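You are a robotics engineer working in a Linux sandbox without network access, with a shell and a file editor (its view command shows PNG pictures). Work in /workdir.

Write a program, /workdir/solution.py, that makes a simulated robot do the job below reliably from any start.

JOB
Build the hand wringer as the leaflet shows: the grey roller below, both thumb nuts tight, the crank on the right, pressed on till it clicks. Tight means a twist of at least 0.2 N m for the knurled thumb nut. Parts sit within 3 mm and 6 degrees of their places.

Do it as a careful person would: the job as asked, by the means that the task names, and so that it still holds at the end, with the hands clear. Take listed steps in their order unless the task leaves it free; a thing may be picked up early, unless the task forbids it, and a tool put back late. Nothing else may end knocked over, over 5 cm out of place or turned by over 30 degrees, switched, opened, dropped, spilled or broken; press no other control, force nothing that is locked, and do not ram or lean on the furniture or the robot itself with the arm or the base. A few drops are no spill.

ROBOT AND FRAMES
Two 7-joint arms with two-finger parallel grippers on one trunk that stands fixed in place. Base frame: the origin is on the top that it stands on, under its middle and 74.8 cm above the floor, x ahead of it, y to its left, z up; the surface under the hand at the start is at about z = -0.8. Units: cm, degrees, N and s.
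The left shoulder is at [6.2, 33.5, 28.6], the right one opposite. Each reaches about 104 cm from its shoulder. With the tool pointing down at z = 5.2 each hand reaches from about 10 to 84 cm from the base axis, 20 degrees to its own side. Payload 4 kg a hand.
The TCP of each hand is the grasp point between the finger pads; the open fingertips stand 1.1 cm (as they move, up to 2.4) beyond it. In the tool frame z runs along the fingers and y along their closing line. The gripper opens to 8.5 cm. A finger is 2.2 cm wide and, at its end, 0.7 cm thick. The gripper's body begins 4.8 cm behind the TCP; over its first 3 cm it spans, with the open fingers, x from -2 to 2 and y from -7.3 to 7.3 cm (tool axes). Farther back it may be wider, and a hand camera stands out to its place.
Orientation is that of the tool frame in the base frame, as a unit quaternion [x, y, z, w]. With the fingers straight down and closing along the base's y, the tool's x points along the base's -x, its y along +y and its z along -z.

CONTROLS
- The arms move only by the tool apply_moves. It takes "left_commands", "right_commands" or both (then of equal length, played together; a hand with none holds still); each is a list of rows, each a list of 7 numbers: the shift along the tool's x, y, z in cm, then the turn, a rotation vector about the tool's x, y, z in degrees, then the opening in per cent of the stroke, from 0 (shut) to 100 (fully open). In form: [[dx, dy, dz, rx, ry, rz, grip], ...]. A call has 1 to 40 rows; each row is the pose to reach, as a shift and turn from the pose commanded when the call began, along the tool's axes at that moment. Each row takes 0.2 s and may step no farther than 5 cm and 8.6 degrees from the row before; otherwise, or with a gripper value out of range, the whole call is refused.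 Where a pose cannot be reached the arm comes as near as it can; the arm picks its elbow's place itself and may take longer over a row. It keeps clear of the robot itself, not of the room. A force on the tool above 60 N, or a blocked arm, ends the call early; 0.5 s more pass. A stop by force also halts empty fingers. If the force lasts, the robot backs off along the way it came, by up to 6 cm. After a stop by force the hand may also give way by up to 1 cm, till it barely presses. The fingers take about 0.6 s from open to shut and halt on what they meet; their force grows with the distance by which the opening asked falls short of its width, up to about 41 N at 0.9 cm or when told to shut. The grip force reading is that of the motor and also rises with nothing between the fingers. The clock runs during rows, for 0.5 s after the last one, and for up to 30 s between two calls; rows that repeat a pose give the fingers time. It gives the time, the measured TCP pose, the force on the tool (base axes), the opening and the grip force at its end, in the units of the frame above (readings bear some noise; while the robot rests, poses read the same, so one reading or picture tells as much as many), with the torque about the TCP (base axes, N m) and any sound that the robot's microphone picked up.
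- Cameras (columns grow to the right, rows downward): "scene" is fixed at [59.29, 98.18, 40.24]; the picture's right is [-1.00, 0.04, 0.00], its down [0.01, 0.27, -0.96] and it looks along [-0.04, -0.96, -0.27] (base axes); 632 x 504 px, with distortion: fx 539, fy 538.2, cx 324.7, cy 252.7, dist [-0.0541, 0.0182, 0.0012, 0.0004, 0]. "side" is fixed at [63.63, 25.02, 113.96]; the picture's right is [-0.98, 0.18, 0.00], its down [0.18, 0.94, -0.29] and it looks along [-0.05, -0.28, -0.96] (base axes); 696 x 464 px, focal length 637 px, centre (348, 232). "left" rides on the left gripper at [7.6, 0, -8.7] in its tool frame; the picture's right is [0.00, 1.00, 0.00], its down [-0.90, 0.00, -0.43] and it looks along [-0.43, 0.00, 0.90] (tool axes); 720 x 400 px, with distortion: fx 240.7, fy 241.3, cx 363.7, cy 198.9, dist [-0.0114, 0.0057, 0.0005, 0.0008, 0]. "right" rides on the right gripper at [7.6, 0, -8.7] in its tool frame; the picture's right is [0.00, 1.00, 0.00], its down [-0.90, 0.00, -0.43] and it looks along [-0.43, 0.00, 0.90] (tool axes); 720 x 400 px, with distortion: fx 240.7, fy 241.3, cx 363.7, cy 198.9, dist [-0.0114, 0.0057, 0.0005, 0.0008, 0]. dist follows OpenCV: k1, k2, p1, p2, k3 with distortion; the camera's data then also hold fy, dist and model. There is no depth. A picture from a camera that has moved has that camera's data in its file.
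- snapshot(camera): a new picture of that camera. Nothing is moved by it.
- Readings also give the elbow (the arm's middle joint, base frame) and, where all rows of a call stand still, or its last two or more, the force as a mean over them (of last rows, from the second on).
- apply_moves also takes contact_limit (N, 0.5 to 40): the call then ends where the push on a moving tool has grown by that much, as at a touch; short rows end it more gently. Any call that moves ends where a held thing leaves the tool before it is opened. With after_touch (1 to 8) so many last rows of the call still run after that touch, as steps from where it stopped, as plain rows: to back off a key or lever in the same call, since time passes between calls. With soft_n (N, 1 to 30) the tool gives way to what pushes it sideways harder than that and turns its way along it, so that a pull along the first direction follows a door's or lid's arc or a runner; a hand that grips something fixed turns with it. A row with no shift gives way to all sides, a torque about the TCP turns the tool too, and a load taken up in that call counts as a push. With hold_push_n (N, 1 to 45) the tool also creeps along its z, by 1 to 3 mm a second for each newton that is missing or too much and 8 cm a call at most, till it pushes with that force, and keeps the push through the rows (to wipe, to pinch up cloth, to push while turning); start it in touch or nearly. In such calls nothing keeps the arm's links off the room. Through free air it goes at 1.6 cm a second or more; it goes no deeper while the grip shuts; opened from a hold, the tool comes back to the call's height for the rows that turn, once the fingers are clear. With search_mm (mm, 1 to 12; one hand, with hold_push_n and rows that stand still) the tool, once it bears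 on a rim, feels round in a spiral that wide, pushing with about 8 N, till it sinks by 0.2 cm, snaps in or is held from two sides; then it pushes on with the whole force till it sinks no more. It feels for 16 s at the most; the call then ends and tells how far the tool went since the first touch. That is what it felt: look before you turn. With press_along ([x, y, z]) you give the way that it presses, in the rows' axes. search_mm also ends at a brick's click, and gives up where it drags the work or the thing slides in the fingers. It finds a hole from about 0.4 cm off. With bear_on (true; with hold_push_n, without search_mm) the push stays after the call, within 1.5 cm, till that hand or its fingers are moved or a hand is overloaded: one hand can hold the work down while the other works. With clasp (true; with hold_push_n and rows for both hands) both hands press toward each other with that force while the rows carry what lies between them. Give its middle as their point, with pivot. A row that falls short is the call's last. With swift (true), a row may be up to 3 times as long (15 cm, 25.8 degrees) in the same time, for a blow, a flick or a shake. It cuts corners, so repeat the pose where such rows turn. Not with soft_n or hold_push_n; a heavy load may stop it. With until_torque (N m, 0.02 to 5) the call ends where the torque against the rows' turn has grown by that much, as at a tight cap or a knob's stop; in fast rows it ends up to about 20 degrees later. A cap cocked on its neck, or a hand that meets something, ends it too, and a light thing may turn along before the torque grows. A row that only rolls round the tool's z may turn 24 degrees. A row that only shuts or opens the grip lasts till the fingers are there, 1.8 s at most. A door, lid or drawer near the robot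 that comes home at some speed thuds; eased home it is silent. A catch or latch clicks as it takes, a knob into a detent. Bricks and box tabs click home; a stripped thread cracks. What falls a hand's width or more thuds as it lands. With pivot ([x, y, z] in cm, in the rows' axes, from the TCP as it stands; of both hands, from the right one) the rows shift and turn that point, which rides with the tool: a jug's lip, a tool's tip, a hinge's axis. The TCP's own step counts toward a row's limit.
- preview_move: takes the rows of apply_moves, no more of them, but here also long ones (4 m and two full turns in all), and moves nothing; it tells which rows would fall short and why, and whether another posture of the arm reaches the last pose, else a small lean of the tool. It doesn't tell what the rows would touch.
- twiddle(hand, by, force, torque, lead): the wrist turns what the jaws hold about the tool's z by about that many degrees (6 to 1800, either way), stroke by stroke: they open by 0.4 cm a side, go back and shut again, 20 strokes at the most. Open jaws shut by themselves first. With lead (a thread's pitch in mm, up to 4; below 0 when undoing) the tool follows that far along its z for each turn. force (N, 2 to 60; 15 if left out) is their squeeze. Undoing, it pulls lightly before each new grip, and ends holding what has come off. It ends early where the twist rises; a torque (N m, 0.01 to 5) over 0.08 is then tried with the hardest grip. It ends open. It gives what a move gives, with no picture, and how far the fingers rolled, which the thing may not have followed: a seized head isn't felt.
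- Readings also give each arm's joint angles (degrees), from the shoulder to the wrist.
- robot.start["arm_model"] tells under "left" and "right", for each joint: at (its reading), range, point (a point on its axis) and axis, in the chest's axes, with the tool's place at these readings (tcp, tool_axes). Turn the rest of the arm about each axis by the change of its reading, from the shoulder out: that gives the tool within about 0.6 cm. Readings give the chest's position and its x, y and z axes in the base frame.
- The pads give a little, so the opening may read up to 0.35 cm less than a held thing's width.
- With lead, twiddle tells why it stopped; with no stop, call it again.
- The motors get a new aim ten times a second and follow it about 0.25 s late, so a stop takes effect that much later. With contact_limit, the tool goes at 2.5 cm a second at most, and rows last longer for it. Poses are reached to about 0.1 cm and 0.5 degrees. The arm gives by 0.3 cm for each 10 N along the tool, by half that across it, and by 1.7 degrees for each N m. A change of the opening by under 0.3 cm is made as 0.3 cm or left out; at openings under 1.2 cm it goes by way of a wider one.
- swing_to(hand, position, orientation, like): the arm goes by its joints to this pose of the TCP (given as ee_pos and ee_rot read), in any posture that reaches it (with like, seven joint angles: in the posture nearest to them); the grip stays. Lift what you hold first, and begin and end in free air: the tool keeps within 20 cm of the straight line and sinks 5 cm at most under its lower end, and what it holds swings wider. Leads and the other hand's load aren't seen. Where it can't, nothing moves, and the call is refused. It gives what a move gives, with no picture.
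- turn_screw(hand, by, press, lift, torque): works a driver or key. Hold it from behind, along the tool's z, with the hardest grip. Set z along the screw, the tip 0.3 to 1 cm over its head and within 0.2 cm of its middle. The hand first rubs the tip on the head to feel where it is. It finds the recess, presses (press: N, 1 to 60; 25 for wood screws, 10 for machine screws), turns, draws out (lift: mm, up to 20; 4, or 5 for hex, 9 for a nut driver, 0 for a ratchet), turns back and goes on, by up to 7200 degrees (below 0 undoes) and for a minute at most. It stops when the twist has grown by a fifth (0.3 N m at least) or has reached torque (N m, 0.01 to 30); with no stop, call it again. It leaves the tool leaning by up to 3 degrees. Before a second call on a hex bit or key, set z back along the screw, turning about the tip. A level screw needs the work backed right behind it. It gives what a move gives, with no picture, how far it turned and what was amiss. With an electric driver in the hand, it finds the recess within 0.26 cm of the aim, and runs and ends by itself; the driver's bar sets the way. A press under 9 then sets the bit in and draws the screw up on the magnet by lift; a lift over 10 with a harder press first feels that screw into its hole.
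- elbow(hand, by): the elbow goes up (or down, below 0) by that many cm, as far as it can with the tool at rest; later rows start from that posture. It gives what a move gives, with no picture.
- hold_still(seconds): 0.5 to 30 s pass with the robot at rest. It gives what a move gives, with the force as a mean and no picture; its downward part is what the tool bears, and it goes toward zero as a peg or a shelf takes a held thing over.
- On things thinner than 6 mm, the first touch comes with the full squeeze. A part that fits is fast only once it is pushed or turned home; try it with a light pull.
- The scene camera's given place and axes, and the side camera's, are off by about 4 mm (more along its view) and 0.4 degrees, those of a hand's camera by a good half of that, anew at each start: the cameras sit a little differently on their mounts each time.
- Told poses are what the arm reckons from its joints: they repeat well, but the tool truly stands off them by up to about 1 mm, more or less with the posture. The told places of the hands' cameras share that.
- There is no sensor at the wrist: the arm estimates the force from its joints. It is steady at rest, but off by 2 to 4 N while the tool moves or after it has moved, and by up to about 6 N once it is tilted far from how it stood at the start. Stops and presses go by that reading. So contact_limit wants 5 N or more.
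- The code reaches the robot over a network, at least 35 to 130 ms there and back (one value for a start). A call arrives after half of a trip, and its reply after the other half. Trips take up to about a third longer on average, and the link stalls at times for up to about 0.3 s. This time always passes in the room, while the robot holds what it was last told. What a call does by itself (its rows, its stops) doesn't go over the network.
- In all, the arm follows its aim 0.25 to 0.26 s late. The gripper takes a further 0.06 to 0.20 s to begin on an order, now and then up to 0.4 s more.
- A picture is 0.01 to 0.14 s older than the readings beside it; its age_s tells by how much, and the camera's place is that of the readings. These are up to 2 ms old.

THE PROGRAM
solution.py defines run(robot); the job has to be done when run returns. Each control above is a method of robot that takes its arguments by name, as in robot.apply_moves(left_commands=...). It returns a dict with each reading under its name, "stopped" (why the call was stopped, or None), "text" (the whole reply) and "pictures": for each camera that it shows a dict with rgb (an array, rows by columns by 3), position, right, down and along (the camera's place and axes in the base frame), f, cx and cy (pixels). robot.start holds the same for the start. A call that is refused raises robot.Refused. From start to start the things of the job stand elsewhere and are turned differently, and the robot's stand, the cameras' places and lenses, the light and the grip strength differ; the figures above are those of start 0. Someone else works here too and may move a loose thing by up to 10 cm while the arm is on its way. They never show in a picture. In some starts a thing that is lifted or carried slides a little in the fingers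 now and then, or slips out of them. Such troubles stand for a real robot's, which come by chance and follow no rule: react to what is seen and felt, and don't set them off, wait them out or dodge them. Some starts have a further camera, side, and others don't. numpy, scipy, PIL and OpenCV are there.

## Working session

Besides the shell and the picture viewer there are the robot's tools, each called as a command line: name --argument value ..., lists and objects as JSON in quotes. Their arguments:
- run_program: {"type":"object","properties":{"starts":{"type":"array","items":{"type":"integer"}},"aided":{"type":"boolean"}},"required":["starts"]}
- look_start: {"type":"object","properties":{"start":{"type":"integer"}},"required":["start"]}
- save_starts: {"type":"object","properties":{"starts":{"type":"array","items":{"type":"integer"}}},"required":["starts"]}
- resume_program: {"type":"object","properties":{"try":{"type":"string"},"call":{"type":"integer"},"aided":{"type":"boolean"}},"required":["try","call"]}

Start 0 reads:
time: 0.0
left_ee_pos: [45.2, 8.23, 35.08]
left_ee_rot: [0.0, 1.0, 0.0, 0.0]
left_force: [0.0, -0.1, -0.4]
left_torque: [0.01, 0.0, 0.0]
left_opening: 8.53
left_grip_force: 0.0
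left_joint angles: [20.0, 22.2, -19.2, 71.9, 7.2, 87.0, 141.8]
left_elbow: [20.98, 28.2, 67.59]
right_ee_pos: [44.36, -31.41, 29.65]
right_ee_rot: [-0.003, 1.0, -0.002, 0.0]
right_force: [0.1, 0.0, 0.0]
right_torque: [-0.01, 0.01, -0.02]
right_opening: 8.53
right_grip_force: 0.1
right_joint angles: [-49.3, 38.8, -90.5, 94.1, 39.0, 87.3, 136.6]
right_elbow: [22.02, -53.4, 61.79]
chest position: [-0.01, 0.0, 28.58]
chest axes: [[1.0, 0.0004, 0.0], [-0.0004, 1.0, 0.0], [0.0, 0.0, 1.0]]
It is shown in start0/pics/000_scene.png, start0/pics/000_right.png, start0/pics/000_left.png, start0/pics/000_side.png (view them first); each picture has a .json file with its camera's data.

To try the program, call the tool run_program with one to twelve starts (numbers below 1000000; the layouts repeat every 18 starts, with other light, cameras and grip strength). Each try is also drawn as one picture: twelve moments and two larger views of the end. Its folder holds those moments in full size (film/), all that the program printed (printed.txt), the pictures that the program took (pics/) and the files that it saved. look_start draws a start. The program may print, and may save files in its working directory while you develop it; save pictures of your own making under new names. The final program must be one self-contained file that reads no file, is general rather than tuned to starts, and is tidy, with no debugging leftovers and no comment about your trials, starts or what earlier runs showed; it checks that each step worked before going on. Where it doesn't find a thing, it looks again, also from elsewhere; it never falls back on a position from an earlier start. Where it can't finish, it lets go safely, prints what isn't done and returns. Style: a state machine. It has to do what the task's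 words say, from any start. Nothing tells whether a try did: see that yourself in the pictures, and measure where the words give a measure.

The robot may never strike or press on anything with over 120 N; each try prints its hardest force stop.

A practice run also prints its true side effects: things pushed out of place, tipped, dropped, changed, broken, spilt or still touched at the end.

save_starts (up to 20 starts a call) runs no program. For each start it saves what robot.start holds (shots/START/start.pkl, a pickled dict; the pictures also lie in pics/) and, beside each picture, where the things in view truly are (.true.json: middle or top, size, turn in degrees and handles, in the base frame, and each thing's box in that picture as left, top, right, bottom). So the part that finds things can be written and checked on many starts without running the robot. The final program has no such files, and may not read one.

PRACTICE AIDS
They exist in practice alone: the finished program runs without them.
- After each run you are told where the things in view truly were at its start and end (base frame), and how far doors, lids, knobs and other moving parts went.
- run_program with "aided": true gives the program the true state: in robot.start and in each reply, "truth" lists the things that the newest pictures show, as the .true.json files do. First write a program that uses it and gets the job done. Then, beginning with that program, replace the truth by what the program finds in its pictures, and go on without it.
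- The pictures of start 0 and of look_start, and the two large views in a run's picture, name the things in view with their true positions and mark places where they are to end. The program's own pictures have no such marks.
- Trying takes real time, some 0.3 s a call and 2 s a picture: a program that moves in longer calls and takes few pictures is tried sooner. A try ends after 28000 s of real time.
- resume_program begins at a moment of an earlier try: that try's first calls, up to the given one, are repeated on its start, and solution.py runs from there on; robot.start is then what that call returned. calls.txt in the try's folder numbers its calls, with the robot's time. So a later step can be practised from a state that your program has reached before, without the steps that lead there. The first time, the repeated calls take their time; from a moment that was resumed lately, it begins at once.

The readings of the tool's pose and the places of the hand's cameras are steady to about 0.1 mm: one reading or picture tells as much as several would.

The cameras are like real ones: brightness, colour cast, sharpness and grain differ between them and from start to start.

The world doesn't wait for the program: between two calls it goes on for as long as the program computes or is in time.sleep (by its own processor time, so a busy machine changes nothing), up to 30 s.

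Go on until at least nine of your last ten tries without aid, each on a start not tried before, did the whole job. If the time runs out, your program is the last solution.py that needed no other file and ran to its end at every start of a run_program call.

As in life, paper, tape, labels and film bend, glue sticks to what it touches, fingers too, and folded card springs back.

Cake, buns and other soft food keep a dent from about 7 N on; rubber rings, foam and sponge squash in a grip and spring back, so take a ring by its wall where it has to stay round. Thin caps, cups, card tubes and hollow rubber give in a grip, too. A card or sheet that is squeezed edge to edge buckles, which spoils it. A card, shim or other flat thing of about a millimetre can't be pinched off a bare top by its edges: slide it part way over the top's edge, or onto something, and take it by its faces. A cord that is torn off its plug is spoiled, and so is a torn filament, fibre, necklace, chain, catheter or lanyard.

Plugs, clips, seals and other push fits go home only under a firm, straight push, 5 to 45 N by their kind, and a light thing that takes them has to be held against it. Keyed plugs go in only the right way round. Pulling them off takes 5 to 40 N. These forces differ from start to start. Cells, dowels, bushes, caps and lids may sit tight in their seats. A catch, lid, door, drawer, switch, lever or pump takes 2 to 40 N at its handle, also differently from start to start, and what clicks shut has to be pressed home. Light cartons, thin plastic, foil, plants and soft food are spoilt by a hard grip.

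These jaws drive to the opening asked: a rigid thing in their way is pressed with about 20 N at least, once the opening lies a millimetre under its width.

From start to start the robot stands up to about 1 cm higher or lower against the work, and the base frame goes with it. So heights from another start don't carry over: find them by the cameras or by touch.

```bash
cd /workdir; ls -laR . | head -50; cat start0/pics/*.json; nproc
```

```text
.:
total 16
drwxr-xr-x  4 agent agent 4096 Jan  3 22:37 .
drwxr-xr-x 22 root  root  4096 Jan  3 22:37 ..
drwxr-xr-x  2 agent agent 4096 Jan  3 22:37 pics
drwxr-xr-x  3 agent agent 4096 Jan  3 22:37 start0

./pics:
total 8
drwxr-xr-x 2 agent agent 4096 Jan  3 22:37 .
drwxr-xr-x 4 agent agent 4096 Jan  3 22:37 ..

./start0:
total 12
drwxr-xr-x 3 agent agent 4096 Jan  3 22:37 .
drwxr-xr-x 4 agent agent 4096 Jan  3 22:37 ..
drwxr-xr-x 2 agent agent 4096 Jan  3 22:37 pics

./start0/pics:
total 1752
drwxr-xr-x 2 agent agent   4096 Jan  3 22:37 .
drwxr-xr-x 3 agent agent   4096 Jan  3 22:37 ..
-rw-r--r-- 1 agent agent    270 Jan  1  1970 000_left.json
-rw-r--r-- 1 agent agent 400565 Jan  1  1970 000_left.png
-rw-r--r-- 1 agent agent    272 Jan  1  1970 000_right.json
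-rw-r--r-- 1 agent agent 387368 Jan  1  1970 000_right.png
-rw-r--r-- 1 agent agent    273 Jan  1  1970 000_scene.json
-rw-r--r-- 1 agent agent 515945 Jan  1  1970 000_scene.png
-rw-r--r-- 1 agent agent    194 Jan  1  1970 000_side.json
-rw-r--r-- 1 agent agent 458960 Jan  1  1970 000_side.png
{"position": [37.82, 8.19, 43.85], "right": [-0.0008, 1.0, -0.001], "down": [0.9026, 0.0011, 0.4305], "along": [0.4305, -0.0005, -0.9026], "f": 240.7, "cx": 363.7, "cy": 198.9, "fy": 241.3, "dist": [-0.0114, 0.0057, 0.0005, 0.0008, 0], "model": "radial", "age_s": 0.055}{"position": [36.85, -31.33, 38.42], "right": [-0.0062, 1.0, -0.0051], "down": [0.9026, 0.0078, 0.4303], "along": [0.4304, -0.002, -0.9026], "f": 240.7, "cx": 363.7, "cy": 198.9, "fy": 241.3, "dist": [-0.0114, 0.0057, 0.0005, 0.0008, 0], "model": "radial", "age_s": 0.022}{"position": [59.29, 98.18, 40.24], "right": [-0.9992, 0.0397, 0.0], "down": [0.0107, 0.2683, -0.9633], "along": [-0.0382, -0.9625, -0.2686], "f": 539.0, "cx": 324.7, "cy": 252.7, "fy": 538.2, "dist": [-0.0541, 0.0182, 0.0012, 0.0004, 0], "model": "radial", "age_s": 0.059}{"position": [63.63, 25.02, 113.96], "right": [-0.9831, 0.1831, 0.0], "down": [0.1752, 0.9409, -0.2899], "along": [-0.0531, -0.285, -0.957], "f": 637.4, "cx": 348.0, "cy": 232.0, "age_s": 0.091}2
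```

View /workdir/start0/pics/000_scene.png

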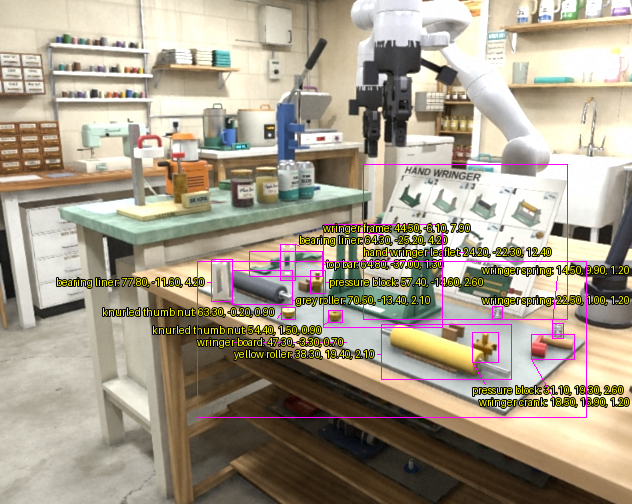

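View /workdir/start0/pics/000_side.png

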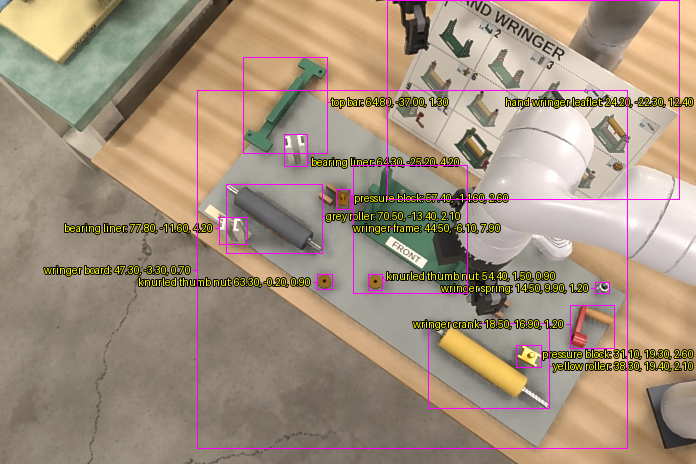

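View /workdir/start0/pics/000_left.png

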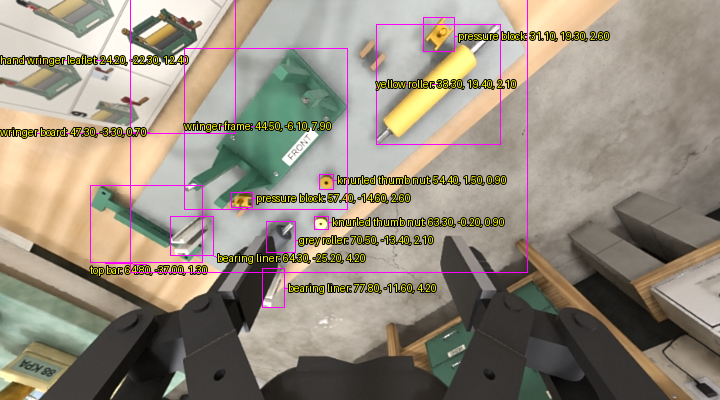

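View /workdir/start0/pics/000_right.png

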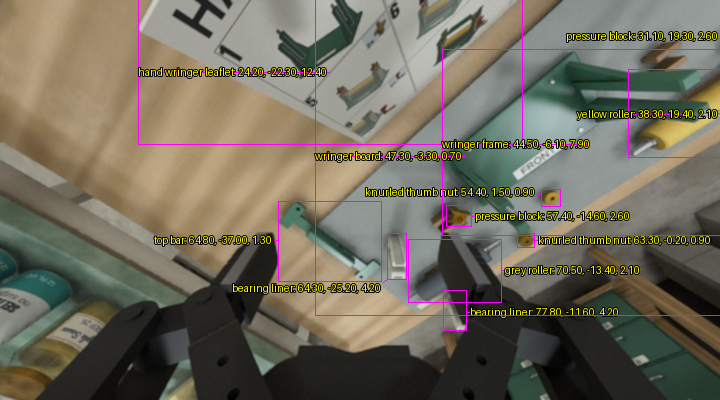

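save_starts --starts '[0,1,2,3,4,5,6,7,8,9,10,11,12,13,14,15,16,17]'

```text
shots/0: start.pkl, pics/000_scene.true.json, pics/000_right.true.json, pics/000_left.true.json, pics/000_side.true.json
shots/1: start.pkl, pics/000_scene.true.json, pics/000_right.true.json, pics/000_left.true.json, pics/000_side.true.json
shots/2: start.pkl, pics/000_scene.true.json, pics/000_right.true.json, pics/000_left.true.json, pics/000_side.true.json
start 3: the simulator could not run this start; take another
shots/4: start.pkl, pics/000_scene.true.json, pics/000_right.true.json, pics/000_left.true.json, pics/000_side.true.json
shots/5: start.pkl, pics/000_scene.true.json, pics/000_right.true.json, pics/000_left.true.json, pics/000_side.true.json
shots/6: start.pkl, pics/000_scene.true.json, pics/000_right.true.json, pics/000_left.true.json, pics/000_side.true.json
shots/7: start.pkl, pics/000_scene.true.json, pics/000_right.true.json, pics/000_left.true.json, pics/000_side.true.json
shots/8: start.pkl, pics/000_scene.true.json, pics/000_right.true.json, pics/000_left.true.json, pics/000_side.true.json
shots/9: start.pkl, pics/000_scene.true.json, pics/000_right.true.json, pics/000_left.true.json, pics/000_side.true.json
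shots/10: start.pkl, pics/000_scene.true.json, pics/000_right.true.json, pics/000_left.true.json, pics/000_side.true.json
shots/11: start.pkl, pics/000_scene.true.json, pics/000_right.true.json, pics/000_left.true.json, pics/000_side.true.json
shots/12: start.pkl, pics/000_scene.true.json, pics/000_right.true.json, pics/000_left.true.json, pics/000_side.true.json
shots/13: start.pkl, pics/000_scene.true.json, pics/000_right.true.json, pics/000_left.true.json, pics/000_side.true.json
shots/14: start.pkl, pics/000_scene.true.json, pics/000_right.true.json, pics/000_left.true.json, pics/000_side.true.json
shots/15: start.pkl, pics/000_scene.true.json, pics/000_right.true.json, pics/000_left.true.json, pics/000_side.true.json
shots/16: start.pkl, pics/000_scene.true.json, pics/000_right.true.json, pics/000_left.true.json, pics/000_side.true.json
shots/17: start.pkl, pics/000_scene.true.json, pics/000_right.true.json, pics/000_left.true.json, pics/000_side.true.json
```

```bash
cd /workdir; ls -R shots/0; cat shots/0/pics/000_side.true.json; python3 -c "
import pickle
d=pickle.load(open('shots/0/start.pkl','rb'))
for k,v in d.items():
    if k=='pictures':
        for c,p in v.items(): print(c,{a:(b if a!='rgb' else b.shape) for a,b in p.items()})
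    else: print(k,repr(v))
"; python3 -V; python3 -c "import cv2,scipy,numpy;print(cv2.__version__,scipy.__version__,numpy.__version__)"; pip list 2>/dev/null; free -g; which gcc g++ cc
```

```text
shots/0:
pics
start.pkl

shots/0/pics:
000_left.json
000_left.png
000_left.true.json
000_right.json
000_right.png
000_right.true.json
000_scene.json
000_scene.png
000_scene.true.json
000_side.json
000_side.png
000_side.true.json
{"time_s": 0.0, "things": [{"name": "bearing liner", "centre": [77.8, -11.6, 4.2], "size": [2.3, 3.4, 8.2], "yaw": 74.0, "tilt": 0, "foot_top_z": [0.1, 8.3], "box": [219, 217, 247, 244]}, {"name": "pressure block", "centre": [57.4, -14.6, 2.6], "size": [2.3, 3.4, 5.0], "yaw": -14.0, "tilt": 5, "foot_top_z": [-0.1, 5.2], "box": [336, 189, 350, 209]}, {"name": "wringer spring", "centre": [22.5, 1.0, 1.2], "size": [1.9, 1.9, 2.2], "yaw": -93.0, "tilt": 0, "foot_top_z": [0.1, 2.3]}, {"name": "bearing liner", "centre": [64.3, -25.2, 4.2], "size": [2.3, 3.4, 8.2], "yaw": 89.0, "tilt": 0, "foot_top_z": [0.1, 8.3], "box": [284, 134, 307, 166]}, {"name": "pressure block", "centre": [31.1, 19.3, 2.6], "size": [2.3, 3.4, 5.0], "yaw": 50.0, "tilt": 0, "foot_top_z": [0.1, 5.1], "box": [516, 345, 541, 367]}, {"name": "wringer spring", "centre": [14.5, 9.9, 1.2], "size": [1.9, 1.9, 2.2], "yaw": -19.0, "tilt": 0, "foot_top_z": [0.1, 2.3], "box": [595, 282, 609, 293]}, {"name": "grey roller", "centre": [70.5, -13.4, 2.1], "size": [4.0, 4.0, 21.5], "yaw": 44.0, "tilt": 90, "foot_top_z": [0.0, 4.1], "box": [226, 184, 322, 253]}, {"name": "yellow roller", "centre": [38.3, 19.4, 2.1], "size": [4.0, 4.0, 23.6], "yaw": 44.0, "tilt": 90, "foot_top_z": [0.0, 4.1], "box": [428, 323, 549, 408]}, {"name": "top bar", "centre": [64.8, -37.0, 1.3], "size": [21.2, 5.6, 2.4], "yaw":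 -133.0, "tilt": 0, "foot_top_z": [0.1, 2.5], "box": [243, 57, 327, 153]}, {"name": "knurled thumb nut", "centre": [63.3, -0.2, 0.9], "size": [2.6, 2.6, 1.7], "yaw": 41.0, "tilt": 0, "foot_top_z": [0.1, 1.8], "box": [317, 274, 332, 289]}, {"name": "knurled thumb nut", "centre": [54.4, 1.5, 0.9], "size": [2.6, 2.6, 1.7], "yaw": 152.0, "tilt": 0, "foot_top_z": [0.1, 1.8], "box": [368, 274, 382, 290]}, {"name": "wringer crank", "centre": [18.5, 16.9, 1.2], "size": [7.6, 2.4, 5.8], "yaw": -123.0, "tilt": 88, "foot_top_z": [-0.4, 2.8], "box": [570, 305, 614, 348]}, {"name": "hand wringer leaflet", "centre": [24.2, -22.3, 12.4], "size": [42.0, 19.3, 26.5], "yaw": 133.0, "tilt": 0, "foot_top_z": [-0.8, 25.7], "box": [387, 0, 679, 199]}, {"name": "wringer frame", "centre": [44.5, -6.1, 7.9], "size": [22.0, 12.0, 15.6], "yaw": 134.0, "tilt": 0, "foot_top_z": [0.1, 15.7], "box": [353, 165, 467, 293]}, {"name": "wringer board", "centre": [47.3, -3.3, 0.7], "size": [74.0, 32.0, 3.0], "yaw": 134.0, "tilt": 0, "foot_top_z": [-0.8, 2.2], "box": [197, 90, 627, 448]}]}stopped None
text 'time: 0.0\nleft_ee_pos: [45.2, 8.23, 35.08]\nleft_ee_rot: [0.0, 1.0, 0.0, 0.0]\nleft_force: [0.0, -0.1, -0.4]\nleft_torque: [0.01, 0.0, 0.0]\nleft_opening: 8.53\nleft_grip_force: 0.0\nleft_joint angles: [20.0, 22.2, -19.2, 71.9, 7.2, 87.0, 141.8]\nleft_elbow: [20.98, 28.2, 67.59]\nright_ee_pos: [44.36, -31.41, 29.65]\nright_ee_rot: [-0.003, 1.0, -0.002, 0.0]\nright_force: [0.1, 0.0, 0.0]\nright_torque: [-0.01, 0.01, -0.02]\nright_opening: 8.53\nright_grip_force: 0.1\nright_joint angles: [-49.3, 38.8, -90.5, 94.1, 39.0, 87.3, 136.6]\nright_elbow: [22.02, -53.4, 61.79]\nchest position: [-0.01, 0.0, 28.58]\nchest axes: [[1.0, 0.0004, 0.0], [-0.0004, 1.0, 0.0], [0.0, 0.0, 1.0]]'
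time 0.0
left_ee_pos [45.2, 8.23, 35.08]
left_ee_rot [0.0, 1.0, 0.0, 0.0]
left_force [0.0, -0.1, -0.4]
left_torque [0.01, 0.0, 0.0]
left_opening 8.53
left_grip_force 0.0
left_joint angles [20.0, 22.2, -19.2, 71.9, 7.2, 87.0, 141.8]
left_elbow [20.98, 28.2, 67.59]
right_ee_pos [44.36, -31.41, 29.65]
right_ee_rot [-0.003, 1.0, -0.002, 0.0]
right_force [0.1, 0.0, 0.0]
right_torque [-0.01, 0.01, -0.02]
right_opening 8.53
right_grip_force 0.1
right_joint angles [-49.3, 38.8, -90.5, 94.1, 39.0, 87.3, 136.6]
right_elbow [22.02, -53.4, 61.79]
chest position [-0.01, 0.0, 28.58]
chest axes [[1.0, 0.0004, 0.0], [-0.0004, 1.0, 0.0], [0.0, 0.0, 1.0]]
scene {'position': array([59.29, 98.18, 40.24]), 'right': array([-0.9992,  0.0397,  0.    ]), 'down': array([ 0.0107,  0.2683, -0.9633]), 'along': array([-0.0382, -0.9625, -0.2686]), 'f': 539.0, 'cx': 324.7, 'cy': 252.7, 'fy': 538.2, 'dist': array([-0.0541,  0.0182,  0.0012,  0.0004,  0.    ]), 'model': 'radial', 'age_s': 0.059, 'rgb': (504, 632, 3)}
right {'position': array([ 36.85, -31.33,  38.42]), 'right': array([-0.0062,  1.    , -0.0051]), 'down': array([0.9026, 0.0078, 0.4303]), 'along': array([ 0.4304, -0.002 , -0.9026]), 'f': 240.7, 'cx': 363.7, 'cy': 198.9, 'fy': 241.3, 'dist': array([-0.0114,  0.0057,  0.0005,  0.0008,  0.    ]), 'model': 'radial', 'age_s': 0.022, 'rgb': (400, 720, 3)}
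left {'position': array([37.82,  8.19, 43.85]), 'right': array([-8.e-04,  1.e+00, -1.e-03]), 'down': array([0.9026, 0.0011, 0.4305]), 'along': array([ 4.305e-01, -5.000e-04, -9.026e-01]), 'f': 240.7, 'cx': 363.7, 'cy': 198.9, 'fy': 241.3, 'dist': array([-0.0114,  0.0057,  0.0005,  0.0008,  0.    ]), 'model': 'radial', 'age_s': 0.055, 'rgb': (400, 720, 3)}
side {'position': array([ 63.63,  25.02, 113.96]), 'right': array([-0.9831,  0.1831,  0.    ]), 'down': array([ 0.1752,  0.9409, -0.2899]), 'along': array([-0.0531, -0.285 , -0.957 ]), 'f': 637.4, 'cx': 348.0, 'cy': 232.0, 'age_s': 0.091, 'rgb': (464, 696, 3)}
arm_model {'left': {'at': [20.01, 22.23, -19.19, 71.93, 7.16, 86.98, 141.76], 'range': [[-175.0, 175.0], [-126.0, 126.0], [-175.0, 175.0], [2.0, 145.0], [-175.0, 175.0], [-117.0, 117.0], [-175.0, 175.0]], 'point': [[6.0, 33.0, -12.83], [6.18, 33.51, 0.0], [13.88, 31.38, 19.48], [20.97, 28.16, 39.03], [36.93, 14.78, 38.02], [45.23, 8.22, 37.46], [45.22, 8.2, 20.72]], 'axis': [[0.0, 0.0, -1.0], [0.3421, 0.9397, 0.0], [0.3554, -0.1294, 0.9257], [0.609, 0.7834, -0.1243], [0.7843, -0.6181, -0.0525], [0.619, 0.7854, 0.0002], [0.0002, 0.0001, -1.0]], 'slides': [False, False, False, False, False, False, False], 'tcp': [45.22, 8.21, 6.51], 'tool_axes': [[-1.0, 0.0, -0.0002], [0.0, 1.0, 0.0001], [0.0002, 0.0001, -1.0]]}, 'right': {'at': [-49.31, 38.8, -90.55, 94.09, 39.04, 87.29, 136.62], 'range': [[-175.0, 175.0], [-126.0, 126.0], [-175.0, 175.0], [2.0, 145.0], [-175.0, 175.0], [-117.0, 117.0], [-175.0, 175.0]], 'point': [[6.0, -33.0, -12.83], [5.59, -33.35, 0.0], [13.7, -43.76, 16.4], [21.97, -53.38, 33.2], [36.7, -38.63, 32.56], [44.33, -31.31, 32.04], [44.33, -31.37, 15.29]], 'axis': [[0.0, 0.0, 1.0], [0.7583, 0.652, 0.0], [-0.4085, 0.4751, -0.7794], [-0.5153, 0.5847, 0.6265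], [-0.7223, -0.6898, 0.0496], [-0.6907, 0.7231, -0.0033], [-0.0006, 0.004, 1.0]], 'slides': [False, False, False, False, False, False, False], 'tcp': [44.34, -31.43, 1.09], 'tool_axes': [[-1.0, -0.0054, -0.0006], [-0.0054, 1.0, -0.004], [0.0006, -0.004, -1.0]]}}
Python 3.13.15
4.12.0 1.16.1 2.3.5
               total        used        free      shared  buff/cache   available
Mem:               3           0           3           0           0           3
Swap:              0           0           0which: no gcc in (/usr/local/sbin:/usr/local/bin:/usr/sbin:/usr/bin:/sbin:/bin)
which: no g++ in (/usr/local/sbin:/usr/local/bin:/usr/sbin:/usr/bin:/sbin:/bin)
which: no cc in (/usr/local/sbin:/usr/local/bin:/usr/sbin:/usr/bin:/sbin:/bin)
```

```bash
cd /workdir; mkdir -p v; cat > tab.py <<'E'
import json,glob,pickle,numpy as np
for s in range(18):
    try: d=pickle.load(open(f'shots/{s}/start.pkl','rb'))
    except: continue
    T={}
    for f in glob.glob(f'shots/{s}/pics/*.true.json'):
        for t in json.load(open(f))['things']:
            T[(t['name'],tuple(t['centre']))]=t
    fr=[t for t in T.values() if t['name']=='wringer frame'][0]
    bd=[t for t in T.values() if t['name']=='wringer board'][0]
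    print('==',s,'frame',fr['centre'],fr['yaw'],fr['size'],'L',d['left_ee_pos'],'R',d['right_ee_pos'],list(d['pictures']), d['pictures']['scene']['position'], d['pictures']['left']['rgb'].shape,d['pictures']['left']['f'])
    a=np.radians(fr['yaw']);R=np.array([[np.cos(a),np.sin(a)],[-np.sin(a),np.cos(a)]])
    for k in sorted(T):
        t=T[k]
        print('   %-22s'%t['name'],t['centre'],np.round(R@(np.array(t['centre'][:2])-fr['centre'][:2]),1),t['size'],(t['yaw']-fr['yaw']+180)%360-180,t['tilt'],t['foot_top_z'],{a:b for a,b in t.items() if a not in('name','centre','size','yaw','tilt','foot_top_z','box')} or '')
E
python3 tab.py | head -100; python3 tab.py | grep ==
```

```text
== 0 frame [44.5, -6.1, 7.9] 134.0 [22.0, 12.0, 15.6] L [45.2, 8.23, 35.08] R [44.36, -31.41, 29.65] ['scene', 'right', 'left', 'side'] [59.29 98.18 40.24] (400, 720, 3) 240.7
   bearing liner          [64.3, -25.2, 4.2] [-27.5  -1. ] [2.3, 3.4, 8.2] -45.0 0 [0.1, 8.3] 
   bearing liner          [77.8, -11.6, 4.2] [-27.1 -20.1] [2.3, 3.4, 8.2] -60.0 0 [0.1, 8.3] 
   grey roller            [70.5, -13.4, 2.1] [-23.3 -13.6] [4.0, 4.0, 21.5] -90.0 90 [0.0, 4.1] 
   hand wringer leaflet   [24.2, -22.3, 12.4] [ 2.4 25.9] [42.0, 19.3, 26.5] -1.0 0 [-0.8, 25.7] 
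   knurled thumb nut      [54.4, 1.5, 0.9] [ -1.4 -12.4] [2.6, 2.6, 1.7] 18.0 0 [0.1, 1.8] 
   knurled thumb nut      [63.3, -0.2, 0.9] [ -8.8 -17.6] [2.6, 2.6, 1.7] -93.0 0 [0.1, 1.8] 
   pressure block         [31.1, 19.3, 2.6] [27.6 -8. ] [2.3, 3.4, 5.0] -84.0 0 [0.1, 5.1] 
   pressure block         [57.4, -14.6, 2.6] [-15.1  -3.4] [2.3, 3.4, 5.0] -148.0 5 [-0.1, 5.2] 
   top bar                [64.8, -37.0, 1.3] [-36.3   6.9] [21.2, 5.6, 2.4] 93.0 0 [0.1, 2.5] 
   wringer board          [47.3, -3.3, 0.7] [ 0.1 -4. ] [74.0, 32.0, 3.0] 0.0 0 [-0.8, 2.2] 
   wringer crank          [18.5, 16.9, 1.2] [34.6  2.7] [7.6, 2.4, 5.8] 103.0 88 [-0.4, 2.8] 
   wringer frame          [44.5, -6.1, 7.9] [0. 0.] [22.0, 12.0, 15.6] 0.0 0 [0.1, 15.7] 
   wringer spring         [14.5, 9.9, 1.2] [32.3 10.5] [1.9, 1.9, 2.2] -153.0 0 [0.1, 2.3] 
   wringer spring         [22.5, 1.0, 1.2] [20.4 10.9] [1.9, 1.9, 2.2] 133.0 0 [0.1, 2.3] 
   yellow roller          [38.3, 19.4, 2.1] [ 22.7 -13.3] [4.0, 4.0, 23.6] -90.0 90 [0.0, 4.1] 
== 1 frame [46.9, 9.2, 8.4] 169.0 [22.0, 12.0, 15.6] L [41.95, 34.49, 31.7] R [37.16, -5.79, 31.74] ['scene', 'right', 'left', 'side'] [140.8   38.84  50.64] (400, 720, 3) 240.7
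   bearing liner          [70.9, 10.3, 4.7] [-23.3  -5.7] [2.3, 3.4, 8.2] 6.0 0 [0.6, 8.8] 
   bearing liner          [91.2, 8.2, 0.8] [-43.7  -7.5] [2.3, 3.4, 8.2] -106.0 90 [-0.3, 2.0] 
   grey roller            [72.6, 17.8, 2.6] [-23.6 -13.3] [4.0, 4.0, 21.5] -90.0 90 [0.5, 4.6] 
   hand wringer leaflet   [45.9, -16.1, 12.9] [-3.8 25. ] [42.0, 19.3, 26.5] -2.0 0 [-0.3, 26.2] 
   knurled thumb nut      [46.1, 27.0, 1.4] [  4.2 -17.3] [2.6, 2.6, 1.7] -100.0 0 [0.6, 2.3] 
   knurled thumb nut      [53.7, 22.6, 1.4] [ -4.1 -14.5] [2.6, 2.6, 1.7] -90.0 0 [0.6, 2.3] 
   pressure block         [14.1, 16.4, 3.1] [33.6 -0.8] [2.3, 3.4, 5.0] 148.0 0 [0.6, 5.6] 
   pressure block         [54.9, 27.7, 3.1] [ -4.3 -19.7] [2.3, 3.4, 5.0] 172.0 0 [0.6, 5.6] 
   top bar                [69.7, -2.0, 1.8] [-24.5   6.6] [21.2, 5.6, 2.4] 0.0 0 [0.6, 3.0] 
   wringer board          [47.7, 13.1, 1.2] [-0. -4.] [74.0, 32.0, 3.0] 0.0 0 [-0.3, 2.7] 
   wringer crank          [12.1, 5.3, 1.7] [33.4 10.5] [7.6, 2.4, 5.8] -157.0 88 [0.1, 3.3] 
   wringer frame          [46.9, 9.2, 8.4] [0. 0.] [22.0, 12.0, 15.6] 0.0 0 [0.6, 16.2] 
   wringer spring         [14.7, 11.6, 1.7] [32.1  3.8] [1.9, 1.9, 2.2] 28.0 0 [0.6, 2.8] 
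   wringer spring         [26.2, 9.7, 1.7] [20.4  3.5] [1.9, 1.9, 2.2] 124.0 0 [0.6, 2.8] 
   yellow roller          [27.5, 26.8, 2.6] [ 22.4 -13.6] [4.0, 4.0, 23.6] -90.0 90 [0.5, 4.6] 
== 2 frame [47.8, -1.5, 8.5] 43.0 [22.0, 12.0, 15.6] L [54.16, 2.85, 29.66] R [47.35, -35.76, 28.35] ['scene', 'right', 'left', 'side'] [166.48  28.96  69.52] (400, 720, 3) 240.7
   bearing liner          [48.9, -25.8, 4.7] [-15.8 -18.5] [2.3, 3.4, 8.2] 115.0 0 [0.6, 8.8] 
   bearing liner          [56.7, -18.8, 4.7] [ -5.3 -18.7] [2.3, 3.4, 8.2] -73.0 0 [0.6, 8.8] 
   grey roller            [39.7, -27.4, 2.6] [-23.6 -13.4] [4.0, 4.0, 21.5] -90.0 90 [0.6, 4.7] 
   hand wringer leaflet   [27.9, 17.5, 13.0] [-1.6 27.5] [42.0, 19.3, 26.5] 4.0 0 [-0.3, 26.3] 
   knurled thumb nut      [54.7, -14.9, 1.5] [ -4.1 -14.5] [2.6, 2.6, 1.7] -90.0 0 [0.6, 2.3] 
   knurled thumb nut      [61.3, -5.4, 1.5] [  7.2 -12.1] [2.6, 2.6, 1.7] -121.0 0 [0.6, 2.3] 
   pressure block         [32.5, -27.5, 3.1] [-28.9  -8.6] [2.3, 3.4, 5.0] 86.0 0 [0.6, 5.6] 
   pressure block         [67.3, 5.5, 3.1] [19.  -8.2] [2.3, 3.4, 5.0] -82.0 0 [0.6, 5.6] 
   top bar                [18.2, -26.9, 1.5] [-39.    1.6] [21.2, 5.6, 2.4] 99.0 3 [-0.3, 3.3] 
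   wringer board          [50.5, -4.4, 1.2] [-0. -4.] [74.0, 32.0, 3.0] 0.0 0 [-0.3, 2.7] 
   wringer crank          [74.6, 16.8, 1.7] [32.1 -4.9] [7.6, 2.4, 5.8] -22.0 88 [0.1, 3.3] 
   wringer frame          [47.8, -1.5, 8.5] [0. 0.] [22.0, 12.0, 15.6] 0.0 0 [0.6, 16.3] 
   wringer spring         [56.5, 14.6, 1.7] [17.3  5.8] [1.9, 1.9, 2.2] 159.0 0 [0.6, 2.8] 
   wringer spring         [71.5, 23.8, 1.7] [34.6  2.3] [1.9, 1.9, 2.2] -64.0 0 [0.6, 2.8] 
   yellow roller          [73.5, 3.9, 2.6] [ 22.5 -13.6] [4.0, 4.0, 23.6] -90.0 90 [0.6, 4.7] 
== 4 frame [44.6, 0.1, 8.6] 142.0 [22.0, 12.0, 15.6] L [35.87, 11.45, 36.69] R [41.22, -20.41, 35.71] ['scene', 'right', 'left', 'side'] [34.45 94.13 34.77] (400, 720, 3) 240.7
   bearing liner          [56.7, 9.0, 4.9] [ -4.1 -14.5] [2.3, 3.4, 8.2] 40.0 0 [0.8, 9.0] 
   bearing liner          [81.9, -23.4, 1.0] [-43.9  -4.4] [2.3, 3.4, 8.2] -102.0 90 [-0.1, 2.2] 
   grey roller            [71.5, -3.5, 2.8] [-23.4 -13.7] [4.0, 4.0, 21.5] -90.0 90 [0.7, 4.8] 
   hand wringer leaflet   [36.7, -24.6, 13.1] [-9.  24.3] [42.0, 19.3, 26.5] 2.0 0 [-0.1, 26.4] 
   knurled thumb nut      [50.0, 11.6, 1.6] [  2.8 -12.4] [2.6, 2.6, 1.7] -90.0 0 [0.8, 2.5] 
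   knurled thumb nut      [61.9, 7.5, 1.6] [ -9.1 -16.5] [2.6, 2.6, 1.7] 31.0 0 [0.8, 2.5] 
   pressure block         [29.7, 19.4, 3.3] [23.6 -6. ] [2.3, 3.4, 5.0] -143.0 0 [0.8, 5.8] 
   pressure block         [62.5, -3.6, 3.3] [-16.4  -8.1] [2.3, 3.4, 5.0] -153.0 0 [0.8, 5.8] 
   top bar                [69.3, -24.8, 2.0] [-34.8   4.4] [21.2, 5.6, 2.4] -8.0 0 [0.8, 3.2] 
   wringer board          [47.1, 3.3, 1.4] [ 0.  -4.1] [74.0, 32.0, 3.0] 0.0 0 [-0.1, 2.9] 
   wringer crank          [18.0, 12.3, 1.9] [28.5  6.8] [7.6, 2.4, 5.8] 147.0 88 [0.3, 3.5] 
   wringer frame          [44.6, 0.1, 8.6] [0. 0.] [22.0, 12.0, 15.6] 0.0 0 [0.8, 16.4] 
   wringer spring         [16.3, 20.6, 1.9] [34.9  1.3] [1.9, 1.9, 2.2] -141.0 0 [0.8, 3.0] 
   wringer spring         [36.9, 15.1, 1.9] [15.3 -7.1] [1.9, 1.9, 2.2] -153.0 0 [0.8, 3.0] 
   yellow roller          [35.0, 24.5, 2.8] [ 22.6 -13.3] [4.0, 4.0, 23.6] -90.0 90 [0.7, 4.8] 
== 5 frame [44.9, -6.7, 8.7] 145.0 [22.0, 12.0, 15.6] L [44.77, 10.58, 30.03] R [48.23, -25.08, 27.95] ['scene', 'right', 'left', 'side'] [ 8.76 87.53 33.59] (400, 720, 3) 240.7
   bearing liner          [67.2, 1.1, 5.0] [-13.8 -19.2] [2.3, 3.4, 8.2] -58.0 0 [0.9, 9.1] 
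   bearing liner          [69.3, -14.8, 5.0] [-24.6  -7.4] [2.3, 3.4, 8.2] 78.0 0 [0.9, 9.1] 
   grey roller            [71.9, -8.9, 2.9] [-23.4 -13.7] [4.0, 4.0, 21.5] -90.0 90 [0.8, 4.9] 
   hand wringer leaflet   [34.4, -30.4, 13.2] [-5.  25.4] [42.0, 19.3, 26.5] -3.0 0 [0.0, 26.5] 
   knurled thumb nut      [52.1, 5.6, 1.7] [  1.2 -14.2] [2.6, 2.6, 1.7] -66.0 0 [0.9, 2.6] 
   knurled thumb nut      [61.7, 3.2, 1.7] [ -8.1 -17.7] [2.6, 2.6, 1.7] 169.0 0 [0.9, 2.6] 
   pressure block         [27.8, -0.7, 3.4] [17.4  4.9] [2.3, 3.4, 5.0] 6.0 0 [0.9, 5.9] 
   pressure block         [60.7, -10.6, 3.4] [-15.2  -5.9] [2.3, 3.4, 5.0] -107.0 4 [0.8, 6.0] 
   top bar                [67.2, -34.5, 2.1] [-34.2  10. ] [21.2, 5.6, 2.4] 88.0 0 [0.9, 3.3] 
   wringer board          [47.2, -3.4, 1.5] [ 0. -4.] [74.0, 32.0, 3.0] 0.0 0 [0.0, 3.0] 
   wringer crank          [16.7, 2.2, 2.0] [28.2  8.9] [7.6, 2.4, 5.8] 140.0 88 [0.4, 3.6] 
   wringer frame          [44.9, -6.7, 8.7] [0. 0.] [22.0, 12.0, 15.6] 0.0 0 [0.9, 16.5] 
   wringer spring         [15.6, 11.4, 2.0] [34.4  2. ] [1.9, 1.9, 2.2] 38.0 0 [0.9, 3.1] 
   wringer spring         [28.8, 11.2, 2.0] [23.5 -5.4] [1.9, 1.9, 2.2] 125.0 0 [0.9, 3.1] 
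   yellow roller          [34.0, 17.2, 2.9] [ 22.6 -13.3] [4.0, 4.0, 23.6] -90.0 90 [0.8, 4.9] 
== 6 frame [42.6, -1.9, 7.9] 142.0 [22.0, 12.0, 15.6] L [44.09, 13.04, 31.14] R [48.62, -24.2, 31.28] ['scene', 'right', 'left', 'side'] [ 8.52 80.33 55.69] (400, 720, 3) 240.7
   bearing liner          [77.9, -27.0, 0.9] [-43.3  -2. ] [2.3, 3.4, 8.2] -101.0 90 [-0.8, 2.6] 
   bearing liner          [82.1, -22.0, 0.9] [-43.5  -8.5] [2.3, 3.4, 8.2] -94.0 90 [-0.8, 2.6] 
   grey roller            [69.5, -5.6, 2.1] [-23.5 -13.6] [4.0, 4.0, 21.5] -90.0 90 [0.1, 4.1] 
   hand wringer leaflet   [25.1, -23.5, 12.5] [ 0.5 27.8] [42.0, 19.3, 26.5] 2.0 0 [-0.8, 25.7] 
   knurled thumb nut      [48.2, 15.6, 0.9] [  6.4 -17.2] [2.6, 2.6, 1.7] 30.0 0 [0.1, 1.8] 
   knurled thumb nut      [59.8, 12.0, 0.4] [ -5.  -21.5] [2.6, 2.6, 1.7] -179.0 90 [-1.1, 2.0] 
   pressure block         [20.5, 21.8, 2.6] [32.  -5.1] [2.3, 3.4, 5.0] 96.0 0 [0.1, 5.1] 
   pressure block         [49.0, 9.2, 2.6] [  1.8 -12.7] [2.3, 3.4, 5.0] -92.0 0 [0.1, 5.1] 
   top bar                [62.3, -30.5, 1.3] [-33.1  10.4] [21.2, 5.6, 2.4] -126.0 0 [0.1, 2.5] 
   wringer board          [45.1, 1.2, 0.7] [-0.1 -4. ] [74.0, 32.0, 3.0] 0.0 0 [-0.8, 2.2] 
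   wringer crank          [15.8, 16.0, 1.2] [32.1  2.4] [7.6, 2.4, 5.8] -73.0 88 [-0.4, 2.8] 
   wringer frame          [42.6, -1.9, 7.9] [0. 0.] [22.0, 12.0, 15.6] 0.0 0 [0.1, 15.7] 
   wringer spring         [24.2, 9.1, 1.2] [21.3  2.7] [1.9, 1.9, 2.2] 2.0 0 [0.1, 2.3] 
   wringer spring         [24.8, 3.5, 1.2] [17.4  6.7] [1.9, 1.9, 2.2] 11.0 0 [0.1, 2.3] 
   yellow roller          [33.0, 22.5, 2.1] [ 22.6 -13.3] [4.0, 4.0, 23.6] -90.0 90 [0.1, 4.1] 
== 7 frame [54.2, 13.6, 8.4] 179.0 [22.0, 12.0, 15.6] L [41.12, 35.51, 36.57] R [37.39, -3.59, 34.93] ['scene', 'right', 'left', 'side'] [133.79  73.48  34.92] (400, 720, 3) 240.7
   bearing liner          [62.1, 32.4, 4.7] [ -7.6 -18.9] [2.3, 3.4, 8.2] -107.0 0 [0.6, 8.8] 
   bearing liner          [71.8, 21.2, 4.7] [-17.5  -7.9] [2.3, 3.4, 8.2] -104.0 0 [0.6, 8.8] 
   grey roller            [78.0, 26.6, 2.6] [-23.6 -13.4] [4.0, 4.0, 21.5] -90.0 90 [0.6, 4.6] 
== 0 frame [44.5, -6.1, 7.9] 134.0 [22.0, 12.0, 15.6] L [45.2, 8.23, 35.08] R [44.36, -31.41, 29.65] ['scene', 'right', 'left', 'side'] [59.29 98.18 40.24] (400, 720, 3) 240.7
== 1 frame [46.9, 9.2, 8.4] 169.0 [22.0, 12.0, 15.6] L [41.95, 34.49, 31.7] R [37.16, -5.79, 31.74] ['scene', 'right', 'left', 'side'] [140.8   38.84  50.64] (400, 720, 3) 240.7
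== 2 frame [47.8, -1.5, 8.5] 43.0 [22.0, 12.0, 15.6] L [54.16, 2.85, 29.66] R [47.35, -35.76, 28.35] ['scene', 'right', 'left', 'side'] [166.48  28.96  69.52] (400, 720, 3) 240.7
== 4 frame [44.6, 0.1, 8.6] 142.0 [22.0, 12.0, 15.6] L [35.87, 11.45, 36.69] R [41.22, -20.41, 35.71] ['scene', 'right', 'left', 'side'] [34.45 94.13 34.77] (400, 720, 3) 240.7
== 5 frame [44.9, -6.7, 8.7] 145.0 [22.0, 12.0, 15.6] L [44.77, 10.58, 30.03] R [48.23, -25.08, 27.95] ['scene', 'right', 'left', 'side'] [ 8.76 87.53 33.59] (400, 720, 3) 240.7
== 6 frame [42.6, -1.9, 7.9] 142.0 [22.0, 12.0, 15.6] L [44.09, 13.04, 31.14] R [48.62, -24.2, 31.28] ['scene', 'right', 'left', 'side'] [ 8.52 80.33 55.69] (400, 720, 3) 240.7
== 7 frame [54.2, 13.6, 8.4] 179.0 [22.0, 12.0, 15.6] L [41.12, 35.51, 36.57] R [37.39, -3.59, 34.93] ['scene', 'right', 'left', 'side'] [133.79  73.48  34.92] (400, 720, 3) 240.7
== 8 frame [52.2, 10.1, 8.6] 78.0 [22.0, 12.0, 15.6] L [43.51, 14.87, 36.08] R [47.58, -26.17, 30.73] ['scene', 'right', 'left', 'side'] [129.98  70.66  33.5 ] (400, 720, 3) 240.7
== 9 frame [48.7, 14.5, 7.9] 172.0 [22.0, 12.0, 15.6] L [47.84, 47.85, 33.97] R [45.32, -7.8, 27.92] ['scene', 'right', 'left', 'side'] [-6.08 88.46 38.06] (400, 720, 3) 240.7
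== 10 frame [44.0, 1.1, 8.6] 142.0 [22.0, 12.0, 15.6] L [36.72, 8.27, 33.93] R [42.05, -18.55, 31.16] ['scene', 'right', 'left', 'side'] [14.93 84.28 34.25] (400, 720, 3) 240.7Traceback (most recent call last):
  File "/workdir/tab.py", line 10, in <module>
    bd=[t for t in T.values() if t['name']=='wringer board'][0]
       ~~~~~~~~~~~~~~~~~~~~~~~~~~~~~~~~~~~~~~~~~~~~~~~~~~~~~^^^
IndexError: list index out of range
Traceback (most recent call last):
  File "/workdir/tab.py", line 10, in <module>
    bd=[t for t in T.values() if t['name']=='wringer board'][0]
       ~~~~~~~~~~~~~~~~~~~~~~~~~~~~~~~~~~~~~~~~~~~~~~~~~~~~~^^^
IndexError: list index out of range
```

```bash
cd /workdir; python3 -c "
from PIL import Image
im=Image.open('shots/0/pics/000_side.png').crop((190,0,696,464));im.resize((im.width*3,im.height*3),Image.LANCZOS).save('v/a.png')
im=Image.open('shots/0/pics/000_scene.png').crop((190,150,620,420));im.resize((im.width*4,im.height*4),Image.LANCZOS).save('v/b.png')
"
```

```text
(no output)
```

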